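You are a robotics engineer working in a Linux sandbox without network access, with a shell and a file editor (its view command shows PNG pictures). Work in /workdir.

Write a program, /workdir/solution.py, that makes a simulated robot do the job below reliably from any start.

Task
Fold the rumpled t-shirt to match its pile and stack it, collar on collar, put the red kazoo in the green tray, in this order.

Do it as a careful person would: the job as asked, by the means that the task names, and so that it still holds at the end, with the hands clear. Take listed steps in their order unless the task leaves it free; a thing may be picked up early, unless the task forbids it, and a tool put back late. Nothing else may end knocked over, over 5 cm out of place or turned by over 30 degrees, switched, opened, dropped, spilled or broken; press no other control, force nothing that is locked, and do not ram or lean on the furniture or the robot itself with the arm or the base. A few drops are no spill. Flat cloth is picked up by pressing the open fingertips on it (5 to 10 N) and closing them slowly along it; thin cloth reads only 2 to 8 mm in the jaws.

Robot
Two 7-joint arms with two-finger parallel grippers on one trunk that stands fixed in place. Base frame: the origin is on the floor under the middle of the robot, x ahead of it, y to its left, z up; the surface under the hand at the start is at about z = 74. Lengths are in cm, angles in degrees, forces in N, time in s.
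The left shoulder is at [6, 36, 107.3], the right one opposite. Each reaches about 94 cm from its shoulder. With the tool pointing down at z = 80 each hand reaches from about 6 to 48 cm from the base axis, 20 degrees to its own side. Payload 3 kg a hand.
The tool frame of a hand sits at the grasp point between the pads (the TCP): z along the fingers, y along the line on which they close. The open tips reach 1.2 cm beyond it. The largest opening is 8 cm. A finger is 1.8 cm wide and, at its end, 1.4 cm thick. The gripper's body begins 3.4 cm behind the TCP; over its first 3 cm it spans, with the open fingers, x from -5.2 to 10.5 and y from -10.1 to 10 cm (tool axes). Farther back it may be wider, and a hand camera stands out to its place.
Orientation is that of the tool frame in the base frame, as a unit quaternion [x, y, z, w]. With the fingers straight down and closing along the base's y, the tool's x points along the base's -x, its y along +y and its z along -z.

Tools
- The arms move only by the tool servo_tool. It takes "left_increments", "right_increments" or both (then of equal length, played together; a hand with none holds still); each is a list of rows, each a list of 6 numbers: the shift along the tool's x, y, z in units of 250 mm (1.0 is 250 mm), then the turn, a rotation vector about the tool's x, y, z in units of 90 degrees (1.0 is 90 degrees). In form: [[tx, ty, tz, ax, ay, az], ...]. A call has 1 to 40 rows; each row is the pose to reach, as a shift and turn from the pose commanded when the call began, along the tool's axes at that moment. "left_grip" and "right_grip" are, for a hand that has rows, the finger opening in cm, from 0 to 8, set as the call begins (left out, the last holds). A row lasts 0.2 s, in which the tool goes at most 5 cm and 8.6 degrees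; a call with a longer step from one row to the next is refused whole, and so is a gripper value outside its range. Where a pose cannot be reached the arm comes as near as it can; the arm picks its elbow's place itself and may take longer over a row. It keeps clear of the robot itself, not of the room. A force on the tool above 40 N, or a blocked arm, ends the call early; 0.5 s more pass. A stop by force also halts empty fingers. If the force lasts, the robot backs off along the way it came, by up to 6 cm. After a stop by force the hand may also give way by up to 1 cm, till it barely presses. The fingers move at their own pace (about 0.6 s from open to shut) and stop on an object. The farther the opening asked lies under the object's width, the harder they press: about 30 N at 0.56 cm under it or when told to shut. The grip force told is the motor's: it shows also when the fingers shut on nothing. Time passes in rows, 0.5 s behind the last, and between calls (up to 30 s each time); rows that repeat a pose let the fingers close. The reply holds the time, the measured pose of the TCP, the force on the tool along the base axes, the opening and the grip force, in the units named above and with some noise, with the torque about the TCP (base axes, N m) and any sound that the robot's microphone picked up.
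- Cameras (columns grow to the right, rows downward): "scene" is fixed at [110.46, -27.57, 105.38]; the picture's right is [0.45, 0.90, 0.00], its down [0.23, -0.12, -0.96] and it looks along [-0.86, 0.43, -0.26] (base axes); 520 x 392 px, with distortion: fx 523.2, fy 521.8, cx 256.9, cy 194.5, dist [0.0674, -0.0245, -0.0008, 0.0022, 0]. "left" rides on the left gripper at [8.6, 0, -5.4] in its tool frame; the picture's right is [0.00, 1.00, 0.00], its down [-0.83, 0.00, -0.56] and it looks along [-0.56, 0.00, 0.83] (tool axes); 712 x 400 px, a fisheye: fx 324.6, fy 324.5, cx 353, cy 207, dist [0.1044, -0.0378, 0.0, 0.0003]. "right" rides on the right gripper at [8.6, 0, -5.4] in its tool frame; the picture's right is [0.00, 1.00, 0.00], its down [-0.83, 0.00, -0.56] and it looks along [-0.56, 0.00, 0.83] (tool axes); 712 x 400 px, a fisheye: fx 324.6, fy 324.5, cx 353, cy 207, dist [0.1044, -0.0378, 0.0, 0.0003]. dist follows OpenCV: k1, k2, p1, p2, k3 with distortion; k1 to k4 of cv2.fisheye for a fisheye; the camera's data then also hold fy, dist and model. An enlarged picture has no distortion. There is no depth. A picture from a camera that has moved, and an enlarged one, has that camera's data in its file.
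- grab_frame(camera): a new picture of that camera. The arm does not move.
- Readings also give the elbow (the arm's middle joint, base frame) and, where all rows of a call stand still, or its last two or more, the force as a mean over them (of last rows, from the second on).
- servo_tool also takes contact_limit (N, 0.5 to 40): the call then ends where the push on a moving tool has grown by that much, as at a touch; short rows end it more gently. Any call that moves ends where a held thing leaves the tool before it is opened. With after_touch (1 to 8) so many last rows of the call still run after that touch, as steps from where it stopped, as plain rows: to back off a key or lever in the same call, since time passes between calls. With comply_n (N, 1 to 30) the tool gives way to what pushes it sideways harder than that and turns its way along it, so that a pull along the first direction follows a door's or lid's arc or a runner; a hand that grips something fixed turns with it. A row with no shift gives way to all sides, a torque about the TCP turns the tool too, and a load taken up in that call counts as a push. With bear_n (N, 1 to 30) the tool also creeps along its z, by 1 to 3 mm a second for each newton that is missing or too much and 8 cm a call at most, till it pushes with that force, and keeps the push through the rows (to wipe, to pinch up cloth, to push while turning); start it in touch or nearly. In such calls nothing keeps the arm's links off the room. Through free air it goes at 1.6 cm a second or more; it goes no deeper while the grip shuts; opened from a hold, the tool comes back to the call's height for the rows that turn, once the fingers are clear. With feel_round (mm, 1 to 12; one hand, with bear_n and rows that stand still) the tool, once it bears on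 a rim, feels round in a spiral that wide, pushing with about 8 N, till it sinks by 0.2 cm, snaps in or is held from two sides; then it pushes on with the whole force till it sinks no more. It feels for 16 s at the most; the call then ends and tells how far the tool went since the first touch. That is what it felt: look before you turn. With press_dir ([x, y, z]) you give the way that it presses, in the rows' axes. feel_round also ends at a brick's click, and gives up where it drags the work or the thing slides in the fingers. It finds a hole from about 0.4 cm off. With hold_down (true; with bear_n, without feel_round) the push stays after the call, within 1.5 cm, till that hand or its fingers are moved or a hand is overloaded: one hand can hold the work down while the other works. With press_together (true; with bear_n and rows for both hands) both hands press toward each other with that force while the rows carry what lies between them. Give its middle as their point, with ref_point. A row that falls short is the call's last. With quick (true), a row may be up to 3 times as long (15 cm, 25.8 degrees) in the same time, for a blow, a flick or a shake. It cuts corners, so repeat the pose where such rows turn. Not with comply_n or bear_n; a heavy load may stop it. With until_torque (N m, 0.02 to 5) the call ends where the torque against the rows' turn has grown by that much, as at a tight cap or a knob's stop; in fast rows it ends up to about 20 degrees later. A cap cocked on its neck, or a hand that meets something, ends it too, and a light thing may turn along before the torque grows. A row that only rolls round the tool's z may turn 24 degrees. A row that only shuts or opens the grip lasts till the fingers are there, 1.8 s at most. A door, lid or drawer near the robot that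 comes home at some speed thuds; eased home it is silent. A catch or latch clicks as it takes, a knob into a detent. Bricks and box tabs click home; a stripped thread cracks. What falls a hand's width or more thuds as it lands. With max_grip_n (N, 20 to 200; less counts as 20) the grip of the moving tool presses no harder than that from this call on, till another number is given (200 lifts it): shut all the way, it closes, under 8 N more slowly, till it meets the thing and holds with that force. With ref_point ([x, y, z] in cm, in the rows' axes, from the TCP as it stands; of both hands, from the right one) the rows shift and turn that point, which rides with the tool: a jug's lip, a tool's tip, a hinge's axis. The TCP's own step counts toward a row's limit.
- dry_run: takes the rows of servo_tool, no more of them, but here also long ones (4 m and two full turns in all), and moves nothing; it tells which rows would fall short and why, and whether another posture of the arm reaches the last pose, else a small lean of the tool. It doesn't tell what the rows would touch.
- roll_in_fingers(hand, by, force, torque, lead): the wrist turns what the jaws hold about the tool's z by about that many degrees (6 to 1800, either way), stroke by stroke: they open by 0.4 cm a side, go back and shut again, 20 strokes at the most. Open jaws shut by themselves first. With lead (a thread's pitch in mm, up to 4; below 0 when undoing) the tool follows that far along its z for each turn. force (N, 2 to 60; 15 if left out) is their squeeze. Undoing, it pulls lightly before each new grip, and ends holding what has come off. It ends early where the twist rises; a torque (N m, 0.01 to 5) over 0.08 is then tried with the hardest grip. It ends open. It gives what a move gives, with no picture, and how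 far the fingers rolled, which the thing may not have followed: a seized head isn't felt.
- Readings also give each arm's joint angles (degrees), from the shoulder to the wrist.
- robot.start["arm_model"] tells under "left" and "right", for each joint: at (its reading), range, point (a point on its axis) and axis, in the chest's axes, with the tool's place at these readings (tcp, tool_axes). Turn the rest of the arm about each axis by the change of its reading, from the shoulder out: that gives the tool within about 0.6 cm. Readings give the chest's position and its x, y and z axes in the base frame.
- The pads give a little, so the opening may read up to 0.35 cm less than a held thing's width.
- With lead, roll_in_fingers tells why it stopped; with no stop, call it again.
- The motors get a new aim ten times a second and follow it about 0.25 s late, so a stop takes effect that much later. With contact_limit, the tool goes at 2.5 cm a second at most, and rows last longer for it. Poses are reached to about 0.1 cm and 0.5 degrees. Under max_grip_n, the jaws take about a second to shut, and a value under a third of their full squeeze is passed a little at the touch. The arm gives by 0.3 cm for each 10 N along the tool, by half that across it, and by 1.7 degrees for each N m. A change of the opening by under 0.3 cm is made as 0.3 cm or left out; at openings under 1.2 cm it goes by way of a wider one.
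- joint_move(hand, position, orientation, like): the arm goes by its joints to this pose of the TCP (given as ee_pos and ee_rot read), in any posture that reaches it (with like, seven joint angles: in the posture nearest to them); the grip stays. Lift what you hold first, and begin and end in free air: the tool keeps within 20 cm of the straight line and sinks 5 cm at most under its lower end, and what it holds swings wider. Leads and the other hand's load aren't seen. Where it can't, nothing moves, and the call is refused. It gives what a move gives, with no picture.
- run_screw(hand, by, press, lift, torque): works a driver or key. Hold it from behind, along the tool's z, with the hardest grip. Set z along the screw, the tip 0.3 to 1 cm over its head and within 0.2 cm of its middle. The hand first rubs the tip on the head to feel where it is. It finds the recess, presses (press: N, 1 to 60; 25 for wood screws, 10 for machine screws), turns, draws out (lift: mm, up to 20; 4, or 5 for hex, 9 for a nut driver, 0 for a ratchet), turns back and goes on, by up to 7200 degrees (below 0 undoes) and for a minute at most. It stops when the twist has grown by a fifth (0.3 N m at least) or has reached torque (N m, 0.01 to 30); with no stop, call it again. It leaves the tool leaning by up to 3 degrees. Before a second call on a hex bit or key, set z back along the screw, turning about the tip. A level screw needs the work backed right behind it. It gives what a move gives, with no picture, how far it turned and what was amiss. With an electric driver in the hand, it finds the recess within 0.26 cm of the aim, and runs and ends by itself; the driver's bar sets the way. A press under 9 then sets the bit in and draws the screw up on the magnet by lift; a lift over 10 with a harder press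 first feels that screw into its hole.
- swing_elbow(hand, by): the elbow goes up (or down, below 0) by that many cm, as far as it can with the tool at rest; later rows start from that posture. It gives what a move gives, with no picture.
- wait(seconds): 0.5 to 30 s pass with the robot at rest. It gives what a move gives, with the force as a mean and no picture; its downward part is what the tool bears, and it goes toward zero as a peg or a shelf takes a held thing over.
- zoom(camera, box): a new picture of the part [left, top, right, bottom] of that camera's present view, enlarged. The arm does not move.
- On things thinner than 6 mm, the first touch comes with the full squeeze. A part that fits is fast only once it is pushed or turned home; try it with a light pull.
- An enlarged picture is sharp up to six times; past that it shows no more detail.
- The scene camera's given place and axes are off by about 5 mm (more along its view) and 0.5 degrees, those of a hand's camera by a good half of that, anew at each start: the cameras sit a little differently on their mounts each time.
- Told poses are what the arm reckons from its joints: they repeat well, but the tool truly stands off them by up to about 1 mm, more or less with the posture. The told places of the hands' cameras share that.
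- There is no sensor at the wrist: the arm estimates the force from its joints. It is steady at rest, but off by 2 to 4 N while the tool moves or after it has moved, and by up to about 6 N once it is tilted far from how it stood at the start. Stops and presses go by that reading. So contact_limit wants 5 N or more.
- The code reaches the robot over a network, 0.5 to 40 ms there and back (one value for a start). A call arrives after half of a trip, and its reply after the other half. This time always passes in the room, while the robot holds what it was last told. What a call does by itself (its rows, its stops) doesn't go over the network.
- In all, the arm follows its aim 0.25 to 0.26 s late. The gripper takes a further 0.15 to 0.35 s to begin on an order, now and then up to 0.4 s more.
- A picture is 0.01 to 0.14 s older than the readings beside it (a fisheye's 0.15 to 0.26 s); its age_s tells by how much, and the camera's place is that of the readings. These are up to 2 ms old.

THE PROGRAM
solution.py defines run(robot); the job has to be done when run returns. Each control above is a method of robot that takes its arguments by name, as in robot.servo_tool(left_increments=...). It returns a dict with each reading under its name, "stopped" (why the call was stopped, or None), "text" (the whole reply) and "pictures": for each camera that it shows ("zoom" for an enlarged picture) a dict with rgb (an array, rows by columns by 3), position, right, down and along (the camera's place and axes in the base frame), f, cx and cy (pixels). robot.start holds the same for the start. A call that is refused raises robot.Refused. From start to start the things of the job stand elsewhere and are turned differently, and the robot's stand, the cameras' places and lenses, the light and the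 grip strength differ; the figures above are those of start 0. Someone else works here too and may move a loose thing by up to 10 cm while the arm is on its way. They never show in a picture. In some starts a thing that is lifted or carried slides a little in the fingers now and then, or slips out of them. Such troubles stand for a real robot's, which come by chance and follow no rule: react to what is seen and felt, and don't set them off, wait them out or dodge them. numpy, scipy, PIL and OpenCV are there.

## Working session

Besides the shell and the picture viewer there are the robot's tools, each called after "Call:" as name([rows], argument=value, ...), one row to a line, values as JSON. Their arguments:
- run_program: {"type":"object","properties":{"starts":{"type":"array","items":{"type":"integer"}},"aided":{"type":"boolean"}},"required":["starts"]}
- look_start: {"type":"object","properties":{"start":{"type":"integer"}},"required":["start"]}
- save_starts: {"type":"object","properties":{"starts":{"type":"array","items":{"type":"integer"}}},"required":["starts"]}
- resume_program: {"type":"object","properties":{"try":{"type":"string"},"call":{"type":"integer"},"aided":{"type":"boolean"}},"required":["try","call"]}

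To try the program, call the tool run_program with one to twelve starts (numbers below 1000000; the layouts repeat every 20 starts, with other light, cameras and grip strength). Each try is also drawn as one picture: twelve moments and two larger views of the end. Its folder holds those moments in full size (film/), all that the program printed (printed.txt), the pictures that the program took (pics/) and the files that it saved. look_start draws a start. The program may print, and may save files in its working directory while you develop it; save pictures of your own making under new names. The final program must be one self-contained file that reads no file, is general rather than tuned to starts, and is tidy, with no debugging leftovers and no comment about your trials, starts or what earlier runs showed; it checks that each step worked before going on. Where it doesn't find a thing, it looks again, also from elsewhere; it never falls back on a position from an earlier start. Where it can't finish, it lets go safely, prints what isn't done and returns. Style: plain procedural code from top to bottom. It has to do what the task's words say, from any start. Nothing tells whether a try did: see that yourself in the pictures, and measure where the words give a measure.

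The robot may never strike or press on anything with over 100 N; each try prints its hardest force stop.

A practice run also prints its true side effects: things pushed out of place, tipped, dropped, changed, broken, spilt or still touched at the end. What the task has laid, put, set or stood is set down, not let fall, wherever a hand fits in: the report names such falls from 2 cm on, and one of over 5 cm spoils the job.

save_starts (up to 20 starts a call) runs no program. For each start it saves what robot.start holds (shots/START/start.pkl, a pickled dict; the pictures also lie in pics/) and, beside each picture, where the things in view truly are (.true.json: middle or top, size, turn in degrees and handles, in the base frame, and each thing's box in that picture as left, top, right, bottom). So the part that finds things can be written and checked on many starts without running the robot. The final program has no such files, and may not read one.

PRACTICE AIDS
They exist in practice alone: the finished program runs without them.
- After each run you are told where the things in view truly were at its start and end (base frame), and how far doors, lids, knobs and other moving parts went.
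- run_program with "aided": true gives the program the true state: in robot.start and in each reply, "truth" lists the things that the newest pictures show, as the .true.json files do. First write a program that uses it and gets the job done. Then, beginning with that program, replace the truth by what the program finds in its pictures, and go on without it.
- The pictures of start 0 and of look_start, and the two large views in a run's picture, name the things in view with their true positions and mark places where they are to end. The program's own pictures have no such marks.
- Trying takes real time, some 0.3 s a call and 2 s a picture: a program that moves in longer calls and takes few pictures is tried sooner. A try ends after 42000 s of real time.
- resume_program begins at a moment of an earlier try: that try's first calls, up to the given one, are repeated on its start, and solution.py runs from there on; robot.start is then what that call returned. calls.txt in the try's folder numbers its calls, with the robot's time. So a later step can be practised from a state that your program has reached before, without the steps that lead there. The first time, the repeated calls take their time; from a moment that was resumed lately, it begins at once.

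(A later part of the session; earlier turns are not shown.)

Call:
run_program(starts=[200,201,203,205,206,208,209,211,213,216,217,218])

```text
start 200: the program ran to its end; ended at 197 s after 89 calls; force stops 0; side effects: none; picture: runs/023_start200/film.png
truly, at the start (base frame, cm): orange t-shirt middle [54.5, -11.5, 76.8], its own corners (two of the hem, then the upper outer ends) [[56.6, -5.3, 74.2], [47.7, -7.8, 74.2], [44.9, -10.6, 74.1], [62.9, -7.5, 74.1]], the middle of its top edge [51.8, -21.4, 74.2], 20% lying open; red kazoo middle [51.7, 24.0, 75.3], turned 79.0 degrees; green tray top [36.9, 21.5, 74.5], turned -88.0 degrees; blue kazoo middle [57.5, 24.2, 75.3], turned -96.0 degrees; green tray middle [36.9, 21.5, 75.2], turned -88.0 degrees; folded orange t-shirt middle [51.6, -49.2, 77.9], turned -99.0 degrees; folded orange t-shirt middle [52.1, -49.9, 75.8], turned -102.0 degrees; shirt board middle [52.2, -49.7, 74.4], turned -100.0 degrees
truly, at the end (base frame, cm): orange t-shirt middle [51.1, -48.8, 80.1], its own corners (two of the hem, then the upper outer ends) [[60.2, -44.9, 79.9], [59.0, -60.9, 79.7], [53.9, -45.2, 79.7], [53.4, -52.7, 80.5]], the middle of its top edge [61.6, -51.5, 79.4], 30% lying open; red kazoo middle [37.0, 22.5, 75.8], turned 90.0 degrees; green tray top [36.9, 21.5, 74.5], turned -88.0 degrees; folded orange t-shirt middle [51.6, -49.2, 77.9], turned -99.0 degrees; folded orange t-shirt middle [52.1, -49.9, 75.8], turned -102.0 degrees; green tray middle [36.9, 21.5, 75.2], turned -88.0 degrees; shirt board middle [52.2, -49.7, 74.4], turned -100.0 degrees; blue kazoo middle [57.5, 24.2, 75.3], turned -96.0 degrees

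start 201: the program ran to its end; ended at 202 s after 90 calls; force stops 0; side effects: none; picture: runs/023_start201/film.png
truly, at the start (base frame, cm): orange t-shirt middle [52.5, -18.2, 76.7], its own corners (two of the hem, then the upper outer ends) [[51.8, -19.0, 74.1], [57.2, -16.9, 74.1], [61.0, -15.5, 74.2], [43.8, -21.3, 74.1]], the middle of its top edge [62.8, -20.9, 74.3], 24% lying open; red kazoo middle [51.0, 24.7, 75.3], turned -112.0 degrees; green tray top [37.0, 21.3, 74.5], turned -69.0 degrees; green tray middle [37.0, 21.3, 75.2], turned -69.0 degrees; blue kazoo middle [59.9, 18.5, 75.3], turned -98.0 degrees; folded orange t-shirt middle [45.9, -57.4, 77.9], turned -116.0 degrees
truly, at the end (base frame, cm): orange t-shirt middle [45.5, -56.9, 80.1], its own corners (two of the hem, then the upper outer ends) [[52.8, -55.9, 79.8], [53.5, -60.5, 79.3], [51.5, -56.5, 79.9], [46.9, -60.6, 80.3]], the middle of its top edge [54.6, -63.4, 79.4], 29% lying open; red kazoo middle [36.7, 21.4, 75.8], turned -70.0 degrees; green tray top [37.0, 21.3, 74.5], turned -69.0 degrees; folded orange t-shirt middle [45.9, -57.4, 77.9], turned -116.0 degrees; green tray middle [37.0, 21.3, 75.2], turned -69.0 degrees; folded orange t-shirt middle [46.2, -58.2, 75.8], turned -118.0 degrees; shirt board middle [46.4, -58.0, 74.4], turned -117.0 degrees; blue kazoo middle [59.9, 18.5, 75.3], turned -98.0 degrees

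start 203: the program ran to its end; ended at 246 s after 117 calls; force stops 0; side effects: none; picture: runs/023_start203/film.png
truly, at the start (base frame, cm): orange t-shirt middle [60.0, -7.9, 76.8], its own corners (two of the hem, then the upper outer ends) [[66.3, -9.8, 74.2], [63.5, -1.1, 74.2], [60.5, 1.7, 74.1], [64.3, -16.2, 74.1]], the middle of its top edge [50.1, -5.7, 74.2], 20% lying open; red kazoo middle [57.5, 30.3, 75.3], turned -99.0 degrees; green tray top [43.8, 30.3, 74.5], turned -85.0 degrees; green tray middle [43.8, 30.3, 75.2], turned -85.0 degrees; folded orange t-shirt middle [56.6, -37.3, 77.9], turned -86.0 degrees; blue kazoo middle [64.6, 28.7, 75.3], turned -100.0 degrees; folded orange t-shirt middle [57.2, -37.8, 75.8], turned -89.0 degrees; shirt board middle [57.3, -37.6, 74.4], turned -88.0 degrees
truly, at the end (base frame, cm): orange t-shirt middle [56.2, -36.4, 80.1], its own corners (two of the hem, then the upper outer ends) [[62.7, -33.3, 79.8], [64.9, -38.2, 80.0], [59.9, -32.8, 79.8], [61.8, -37.6, 80.1]], the middle of its top edge [66.6, -39.0, 79.3], 29% lying open; red kazoo middle [43.4, 29.7, 75.8], turned -86.0 degrees; green tray top [43.8, 30.3, 74.5], turned -85.0 degrees; folded orange t-shirt middle [56.6, -37.3, 77.9], turned -86.0 degrees; green tray middle [43.8, 30.3, 75.2], turned -85.0 degrees; folded orange t-shirt middle [57.2, -37.8, 75.8], turned -89.0 degrees; shirt board middle [57.3, -37.6, 74.4], turned -88.0 degrees; blue kazoo middle [64.6, 28.7, 75.3], turned -100.0 degrees

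start 205: the program ran to its end; ended at 649 s after 286 calls; force stops 0; side effects: none; picture: runs/023_start205/film.png
truly, at the start (base frame, cm): orange t-shirt middle [53.0, -13.9, 76.7], its own corners (two of the hem, then the upper outer ends) [[52.9, -15.0, 74.1], [56.4, -10.3, 74.1], [58.9, -7.2, 74.2], [47.4, -21.1, 74.1]], the middle of its top edge [63.3, -10.8, 74.3], 24% lying open; red kazoo middle [49.8, 19.9, 75.3], turned 109.0 degrees; green tray top [36.5, 20.1, 74.5], turned -97.0 degrees; blue kazoo middle [59.7, 25.3, 75.3], turned -92.0 degrees; green tray middle [36.5, 20.1, 75.2], turned -97.0 degrees; folded orange t-shirt middle [49.0, -52.7, 77.9], turned -58.0 degrees; folded orange t-shirt middle [49.8, -52.9, 75.8], turned -60.0 degrees; shirt board middle [49.8, -52.7, 74.4], turned -59.0 degrees
truly, at the end (base frame, cm): orange t-shirt middle [48.9, -52.5, 80.3], its own corners (two of the hem, then the upper outer ends) [[54.4, -45.8, 79.8], [57.5, -48.2, 80.4], [52.8, -54.4, 79.8], [53.8, -51.9, 79.9]], the middle of its top edge [58.1, -47.6, 80.3], 27% lying open; red kazoo middle [36.4, 20.1, 75.8], turned 80.0 degrees; green tray top [36.5, 20.1, 74.5], turned -97.0 degrees; folded orange t-shirt middle [49.0, -52.7, 77.9], turned -58.0 degrees; folded orange t-shirt middle [49.8, -52.9, 75.8], turned -60.0 degrees; green tray middle [36.5, 20.1, 75.2], turned -97.0 degrees; shirt board middle [49.8, -52.7, 74.4], turned -59.0 degrees; blue kazoo middle [59.7, 25.3, 75.3], turned -92.0 degrees

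start 206: the program ran to its end; ended at 273 s after 116 calls; force stops 0; side effects: none; picture: runs/023_start206/film.png
truly, at the start (base frame, cm): orange t-shirt middle [58.1, -6.9, 76.8], its own corners (two of the hem, then the upper outer ends) [[52.4, -3.6, 74.2], [53.2, -12.8, 74.2], [55.5, -16.1, 74.1], [55.8, 2.2, 74.1]], the middle of its top edge [67.3, -11.3, 74.2], 21% lying open; red kazoo middle [55.2, 25.4, 75.3], turned -68.0 degrees; green tray top [40.5, 25.1, 74.5], turned -94.0 degrees; blue kazoo middle [63.6, 31.3, 75.3], turned -79.0 degrees; green tray middle [40.5, 25.1, 75.2], turned -94.0 degrees; folded orange t-shirt middle [56.6, -37.9, 77.9], turned -74.0 degrees; folded orange t-shirt middle [57.3, -38.3, 75.8], turned -76.0 degrees; shirt board middle [57.3, -38.1, 74.4], turned -75.0 degrees
truly, at the end (base frame, cm): orange t-shirt middle [56.1, -38.1, 80.2], its own corners (two of the hem, then the upper outer ends) [[63.9, -34.0, 79.8], [65.8, -38.6, 79.9], [58.0, -45.7, 80.2], [61.3, -40.3, 81.1]], the middle of its top edge [66.5, -36.4, 79.5], 28% lying open; red kazoo middle [39.9, 24.5, 75.8], turned -94.0 degrees; green tray top [40.5, 25.1, 74.5], turned -94.0 degrees; folded orange t-shirt middle [56.6, -38.0, 77.9], turned -74.0 degrees; green tray middle [40.5, 25.1, 75.2], turned -94.0 degrees; folded orange t-shirt middle [57.3, -38.3, 75.8], turned -76.0 degrees; shirt board middle [57.3, -38.1, 74.4], turned -75.0 degrees; blue kazoo middle [63.6, 31.3, 75.3], turned -79.0 degrees

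start 208: the program ran to its end; ended at 1084 s after 452 calls; force stops 0; side effects: none; picture: runs/023_start208/film.png
truly, at the start (base frame, cm): orange t-shirt middle [53.6, -14.1, 76.7], its own corners (two of the hem, then the upper outer ends) [[53.8, -15.2, 74.1], [55.5, -9.6, 74.1], [56.8, -5.8, 74.2], [50.7, -22.9, 74.1]], the middle of its top edge [62.2, -7.7, 74.3], 25% lying open; red kazoo middle [50.8, 24.4, 75.3], turned -91.0 degrees; green tray top [40.1, 20.9, 74.5], turned -105.0 degrees; green tray middle [40.1, 20.9, 75.2], turned -105.0 degrees; blue kazoo middle [58.1, 25.7, 75.3], turned -94.0 degrees; folded orange t-shirt middle [47.4, -45.1, 77.9], turned -113.0 degrees; folded orange t-shirt middle [47.7, -45.8, 75.8], turned -115.0 degrees; shirt board middle [47.9, -45.7, 74.4], turned -114.0 degrees
truly, at the end (base frame, cm): orange t-shirt middle [46.7, -45.0, 80.2], its own corners (two of the hem, then the upper outer ends) [[54.0, -45.6, 79.5], [51.6, -47.6, 79.5], [53.8, -44.7, 80.0], [48.7, -48.7, 80.2]], the middle of its top edge [57.4, -50.3, 79.0], 29% lying open; red kazoo middle [40.0, 20.6, 75.8], turned -103.0 degrees; green tray top [40.1, 20.9, 74.5], turned -105.0 degrees; folded orange t-shirt middle [47.2, -44.9, 77.9], turned -113.0 degrees; folded orange t-shirt middle [47.7, -45.8, 75.8], turned -116.0 degrees; shirt board middle [47.9, -45.7, 74.4], turned -114.0 degrees; green tray middle [40.1, 20.9, 75.2], turned -105.0 degrees; blue kazoo middle [60.4, 26.9, 75.3], turned -58.0 degrees

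start 209: the program ran to its end; ended at 960 s after 400 calls; force stops 2, the hardest at 40 N; side effects: none; picture: runs/023_start209/film.png
truly, at the start (base frame, cm): orange t-shirt middle [50.2, -6.3, 76.7], its own corners (two of the hem, then the upper outer ends) [[50.5, -5.3, 74.1], [46.2, -9.2, 74.1], [43.2, -11.9, 74.2], [57.1, -0.2, 74.1]], the middle of its top edge [39.5, -7.5, 74.3], 24% lying open; red kazoo middle [44.9, 26.8, 75.3], turned -70.0 degrees; green tray top [32.0, 22.8, 74.5], turned -71.0 degrees; blue kazoo middle [54.5, 28.2, 75.3], turned -83.0 degrees; green tray middle [32.0, 22.8, 75.2], turned -71.0 degrees; folded orange t-shirt middle [42.3, -36.2, 77.9], turned -72.0 degrees; folded orange t-shirt middle [43.0, -36.5, 75.8], turned -74.0 degrees; shirt board middle [43.0, -36.3, 74.4], turned -73.0 degrees
truly, at the end (base frame, cm): orange t-shirt middle [42.2, -36.9, 80.3], its own corners (two of the hem, then the upper outer ends) [[46.9, -29.8, 80.3], [49.8, -36.0, 80.5], [47.8, -33.3, 79.5], [45.5, -38.4, 80.7]], the middle of its top edge [53.0, -35.9, 79.1], 28% lying open; red kazoo middle [29.9, 24.2, 75.6], turned 101.0 degrees; green tray top [30.1, 23.3, 74.5], turned -76.0 degrees; folded orange t-shirt middle [42.2, -36.3, 77.9], turned -72.0 degrees; folded orange t-shirt middle [43.0, -36.5, 75.8], turned -74.0 degrees; shirt board middle [43.0, -36.3, 74.4], turned -73.0 degrees; green tray middle [30.1, 23.3, 75.2], turned -76.0 degrees; blue kazoo middle [56.3, 29.2, 75.3], turned -58.0 degrees

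start 211: the program ran to its end; ended at 215 s after 100 calls; force stops 2, the hardest at 40 N; side effects: none; picture: runs/023_start211/film.png
truly, at the start (base frame, cm): orange t-shirt middle [52.9, -12.5, 76.8], its own corners (two of the hem, then the upper outer ends) [[46.4, -13.1, 74.2], [52.2, -20.2, 74.2], [56.0, -21.6, 74.1], [45.9, -6.4, 74.1]], the middle of its top edge [63.0, -10.9, 74.2], 20% lying open; red kazoo middle [50.8, 21.0, 75.3], turned -99.0 degrees; green tray top [39.6, 22.6, 74.5], turned -76.0 degrees; blue kazoo middle [56.6, 24.6, 75.3], turned -95.0 degrees; green tray middle [39.6, 22.6, 75.2], turned -76.0 degrees; folded orange t-shirt middle [46.4, -47.8, 77.9], turned -55.0 degrees; folded orange t-shirt middle [47.2, -47.9, 75.8], turned -57.0 degrees; shirt board middle [47.1, -47.7, 74.4], turned -56.0 degrees
truly, at the end (base frame, cm): orange t-shirt middle [45.7, -48.3, 80.2], its own corners (two of the hem, then the upper outer ends) [[51.2, -42.1, 79.7], [52.0, -44.7, 79.9], [48.0, -45.5, 79.5], [51.7, -49.2, 80.8]], the middle of its top edge [55.1, -42.4, 79.1], 28% lying open; red kazoo middle [39.4, 22.2, 75.8], turned -75.0 degrees; green tray top [39.6, 22.6, 74.5], turned -76.0 degrees; folded orange t-shirt middle [46.4, -47.8, 77.9], turned -55.0 degrees; folded orange t-shirt middle [47.2, -47.9, 75.8], turned -57.0 degrees; shirt board middle [47.1, -47.7, 74.4], turned -56.0 degrees; green tray middle [39.6, 22.6, 75.2], turned -76.0 degrees; blue kazoo middle [56.7, 24.6, 75.3], turned -94.0 degrees

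start 213: the program ran to its end; ended at 221 s after 103 calls; force stops 0; side effects: none; picture: runs/023_start213/film.png
truly, at the start (base frame, cm): orange t-shirt middle [60.6, -18.1, 76.7], its own corners (two of the hem, then the upper outer ends) [[61.7, -18.0, 74.1], [56.3, -15.7, 74.1], [52.6, -14.0, 74.2], [69.0, -21.9, 74.1]], the middle of its top edge [55.1, -8.9, 74.3], 24% lying open; red kazoo middle [54.1, 19.2, 75.3], turned -84.0 degrees; green tray top [42.9, 15.6, 74.5], turned -74.0 degrees; blue kazoo middle [64.3, 18.8, 75.3], turned -86.0 degrees; green tray middle [42.9, 15.6, 75.2], turned -74.0 degrees; folded orange t-shirt middle [52.2, -52.2, 77.9], turned -52.0 degrees; folded orange t-shirt middle [53.0, -52.3, 75.8], turned -55.0 degrees; shirt board middle [53.0, -52.1, 74.4], turned -53.0 degrees
truly, at the end (base frame, cm): orange t-shirt middle [52.0, -52.4, 80.2], its own corners (two of the hem, then the upper outer ends) [[56.5, -45.7, 79.4], [59.3, -50.2, 80.1], [53.8, -46.8, 79.7], [57.9, -52.8, 81.0]], the middle of its top edge [62.3, -46.4, 78.9], 29% lying open; red kazoo middle [42.8, 15.7, 75.8], turned -74.0 degrees; green tray top [42.9, 15.6, 74.5], turned -74.0 degrees; folded orange t-shirt middle [52.2, -52.3, 77.9], turned -52.0 degrees; folded orange t-shirt middle [53.0, -52.3, 75.8], turned -55.0 degrees; shirt board middle [53.0, -52.1, 74.4], turned -53.0 degrees; green tray middle [42.9, 15.6, 75.2], turned -74.0 degrees

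start 216: the program ran to its end; ended at 283 s after 130 calls; force stops 0; side effects: none; picture: runs/023_start216/film.png
truly, at the start (base frame, cm): orange t-shirt middle [55.1, -22.3, 76.8], its own corners (two of the hem, then the upper outer ends) [[61.4, -20.5, 74.2], [54.3, -14.7, 74.2], [50.3, -13.9, 74.1], [63.1, -27.0, 74.1]], the middle of its top edge [45.5, -25.8, 74.2], 20% lying open; red kazoo middle [49.1, 12.0, 75.3], turned -116.0 degrees; green tray top [36.2, 16.2, 74.5], turned -97.0 degrees; blue kazoo middle [58.4, 16.3, 75.3], turned -81.0 degrees; green tray middle [36.2, 16.2, 75.2], turned -97.0 degrees; folded orange t-shirt middle [48.8, -59.1, 77.9], turned -111.0 degrees
truly, at the end (base frame, cm): orange t-shirt middle [48.7, -58.9, 80.0], its own corners (two of the hem, then the upper outer ends) [[57.5, -56.7, 79.9], [53.8, -67.2, 79.9], [53.5, -57.4, 79.4], [51.3, -64.4, 80.3]], the middle of its top edge [59.2, -63.7, 79.1], 31% lying open; red kazoo middle [36.1, 16.1, 75.8], turned -96.0 degrees; green tray top [36.2, 16.2, 74.5], turned -97.0 degrees; folded orange t-shirt middle [48.7, -59.1, 77.9], turned -111.0 degrees; folded orange t-shirt middle [49.1, -59.9, 75.8], turned -113.0 degrees; green tray middle [36.2, 16.2, 75.2], turned -97.0 degrees; shirt board middle [49.3, -59.7, 74.4], turned -112.0 degrees; blue kazoo middle [58.4, 16.3, 75.3], turned -81.0 degrees

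start 217: the program ran to its end; ended at 269 s after 119 calls; force stops 1, the hardest at 40 N; side effects: none; picture: runs/023_start217/film.png
truly, at the start (base frame, cm): orange t-shirt middle [53.0, -12.1, 76.8], its own corners (two of the hem, then the upper outer ends) [[46.6, -10.7, 74.2], [49.9, -19.2, 74.2], [53.1, -21.8, 74.1], [48.2, -4.2, 74.1]], the middle of its top edge [63.0, -13.8, 74.2], 20% lying open; red kazoo middle [49.3, 25.0, 75.3], turned -95.0 degrees; green tray top [37.0, 20.0, 74.5], turned -110.0 degrees; blue kazoo middle [58.3, 23.7, 75.3], turned -116.0 degrees; green tray middle [37.0, 20.0, 75.2], turned -110.0 degrees; folded orange t-shirt middle [46.6, -54.1, 77.9], turned -70.0 degrees; folded orange t-shirt middle [47.3, -54.4, 75.8], turned -73.0 degrees; shirt board middle [47.3, -54.2, 74.4], turned -71.0 degrees
truly, at the end (base frame, cm): orange t-shirt middle [46.3, -54.5, 80.2], its own corners (two of the hem, then the upper outer ends) [[55.3, -44.4, 78.6], [55.9, -55.5, 79.9], [48.0, -51.8, 80.1], [48.6, -58.1, 80.1]], the middle of its top edge [56.5, -51.5, 79.2], 28% lying open; red kazoo middle [36.9, 20.4, 75.8], turned -109.0 degrees; green tray top [37.0, 20.0, 74.5], turned -110.0 degrees; folded orange t-shirt middle [46.6, -54.1, 77.9], turned -70.0 degrees; folded orange t-shirt middle [47.3, -54.4, 75.8], turned -73.0 degrees; shirt board middle [47.3, -54.2, 74.4], turned -71.0 degrees; green tray middle [37.0, 20.0, 75.2], turned -110.0 degrees; blue kazoo middle [58.3, 23.7, 75.3], turned -116.0 degrees

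start 218: the program ran to its end; ended at 259 s after 116 calls; force stops 0; side effects: none; picture: runs/023_start218/film.png
truly, at the start (base frame, cm): orange t-shirt middle [53.0, -6.1, 76.7], its own corners (two of the hem, then the upper outer ends) [[52.1, -5.6, 74.1], [55.3, -10.5, 74.1], [57.3, -14.0, 74.2], [48.2, 1.7, 74.1]], the middle of its top edge [52.5, -16.8, 74.3], 24% lying open; red kazoo middle [51.1, 26.0, 75.3], turned 92.0 degrees; green tray top [40.2, 24.2, 74.5], turned -78.0 degrees; blue kazoo middle [59.9, 28.0, 75.3], turned -97.0 degrees; green tray middle [40.2, 24.2, 75.2], turned -78.0 degrees; folded orange t-shirt middle [47.1, -46.0, 77.9], turned -77.0 degrees; folded orange t-shirt middle [47.8, -46.4, 75.8], turned -79.0 degrees; shirt board middle [47.8, -46.2, 74.4], turned -78.0 degrees
truly, at the end (base frame, cm): orange t-shirt middle [48.0, -46.1, 80.3], its own corners (two of the hem, then the upper outer ends) [[56.1, -40.7, 80.1], [56.1, -46.9, 80.0], [51.6, -41.8, 80.4], [48.9, -45.9, 79.4]], the middle of its top edge [58.2, -46.2, 79.6], 27% lying open; red kazoo middle [40.0, 25.0, 75.8], turned 102.0 degrees; green tray top [40.2, 24.2, 74.5], turned -78.0 degrees; folded orange t-shirt middle [47.1, -46.1, 77.9], turned -77.0 degrees; folded orange t-shirt middle [47.8, -46.4, 75.8], turned -79.0 degrees; shirt board middle [47.8, -46.2, 74.4], turned -78.0 degrees; green tray middle [40.2, 24.2, 75.2], turned -78.0 degrees; blue kazoo middle [59.9, 28.0, 75.3], turned -97.0 degrees
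```

```bash
cd /workdir; ls; ls runs | tail -20; for d in runs/023_start*; do echo == $d; ls $d | tr '\n' ' '; echo; cat $d/printed.txt; done; cmp solution.py old/final_023.py; wc solution.py
```

```text
dev
old
pics
runs
shots
solution.py
src
start0
021_start55
021_start59
022_start102
022_start2
022_start22
022_start42
022_start62
022_start82
023_start200
023_start201
023_start203
023_start205
023_start206
023_start208
023_start209
023_start211
023_start213
023_start216
023_start217
023_start218
== runs/023_start200
calls.txt film film.png pics printed.txt solution.py 
== runs/023_start201
calls.txt film film.png pics printed.txt solution.py 
== runs/023_start203
calls.txt film film.png pics printed.txt solution.py 
== runs/023_start205
calls.txt film film.png pics printed.txt solution.py 
== runs/023_start206
calls.txt film film.png pics printed.txt solution.py 
== runs/023_start208
calls.txt film film.png pics printed.txt solution.py 
== runs/023_start209
calls.txt film film.png pics printed.txt solution.py 
== runs/023_start211
calls.txt film film.png pics printed.txt solution.py 
== runs/023_start213
calls.txt film film.png pics printed.txt solution.py 
== runs/023_start216
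calls.txt film film.png pics printed.txt solution.py 
== runs/023_start217
calls.txt film film.png pics printed.txt solution.py 
== runs/023_start218
calls.txt film film.png pics printed.txt solution.py 
 1531  9712 74233 solution.py
```

```bash
cd /workdir; ls runs/023_start208/film runs/023_start208/pics | head -150; cat runs/023_start208/calls.txt | cut -c1-160 | head -40
```

```text
runs/023_start208/film:
00_0s.png
01_43s.png
02_86s.png
03_124s.png
04_189s.png
05_269s.png
06_339s.png
07_472s.png
08_657s.png
09_813s.png
10_957s.png
11_1084s.png

runs/023_start208/pics:
000_left.json
000_left.png
000_right.json
000_right.png
000_scene.json
000_scene.png
002_right.json
002_right.png
004_right.json
004_right.png
007_zoom.json
007_zoom.png
015_left.json
015_left.png
027_zoom.json
027_zoom.png
036_left.json
036_left.png
050_zoom.json
050_zoom.png
058_left.json
058_left.png
070_zoom.json
070_zoom.png
082_zoom.json
082_zoom.png
092_zoom.json
092_zoom.png
101_zoom.json
101_zoom.png
113_right.json
113_right.png
116_zoom.json
116_zoom.png
124_zoom.json
124_zoom.png
136_zoom.json
136_zoom.png
143_left.json
143_left.png
153_zoom.json
153_zoom.png
160_left.json
160_left.png
170_zoom.json
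170_zoom.png
177_left.json
177_left.png
187_zoom.json
187_zoom.png
200_zoom.json
200_zoom.png
202_zoom.json
202_zoom.png
213_zoom.json
213_zoom.png
215_zoom.json
215_zoom.png
226_zoom.json
226_zoom.png
235_zoom.json
235_zoom.png
243_zoom.json
243_zoom.png
253_right.json
253_right.png
255_zoom.json
255_zoom.png
264_zoom.json
264_zoom.png
275_zoom.json
275_zoom.png
281_left.json
281_left.png
291_zoom.json
291_zoom.png
302_zoom.json
302_zoom.png
304_zoom.json
304_zoom.png
314_zoom.json
314_zoom.png
316_zoom.json
316_zoom.png
326_zoom.json
326_zoom.png
328_zoom.json
328_zoom.png
339_zoom.json
339_zoom.png
341_zoom.json
341_zoom.png
349_zoom.json
349_zoom.png
357_zoom.json
357_zoom.png
364_zoom.json
364_zoom.png
375_right.json
375_right.png
377_zoom.json
377_zoom.png
387_zoom.json
387_zoom.png
397_zoom.json
397_zoom.png
405_left.json
405_left.png
415_zoom.json
415_zoom.png
421_left.json
421_left.png
432_zoom.json
432_zoom.png
442_zoom.json
442_zoom.png
453_zoom.json
453_zoom.png
455_zoom.json
455_zoom.png
463_zoom.json
463_zoom.png
473_zoom.json
473_zoom.png
482_right.json
482_right.png
484_zoom.json
484_zoom.png
491_zoom.json
491_zoom.png
494_left.json
494_left.png
497_left.json
497_left.png
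506_left.json
1 1.9 s servo_tool
2 1.9 s grab_frame
3 4.4 s servo_tool
4 4.4 s grab_frame
5 6.9 s servo_tool
6 6.9 s zoom
7 7.5 s dry_run
8 11.1 s servo_tool
9 17.6 s servo_tool
10 23.6 s servo_tool
11 25.5 s servo_tool
12 25.6 s grab_frame
13 25.7 s dry_run
14 28.1 s servo_tool
15 30.8 s servo_tool
16 34.2 s servo_tool
17 37.4 s servo_tool
18 40.8 s servo_tool
19 42.7 s servo_tool
20 45.1 s servo_tool
21 45.1 s zoom
22 45.7 s dry_run
23 48.8 s servo_tool
24 54.7 s servo_tool
25 60.6 s servo_tool
26 62.6 s servo_tool
27 62.6 s grab_frame
28 62.8 s dry_run
29 65.2 s servo_tool
30 71.2 s servo_tool
31 75.3 s servo_tool
32 78.7 s servo_tool
33 81.6 s servo_tool
34 86.4 s servo_tool
35 89.1 s servo_tool
36 91.4 s servo_tool
37 91.5 s zoom
38 92.0 s dry_run
39 95.0 s servo_tool
40 96.8 s servo_tool
```

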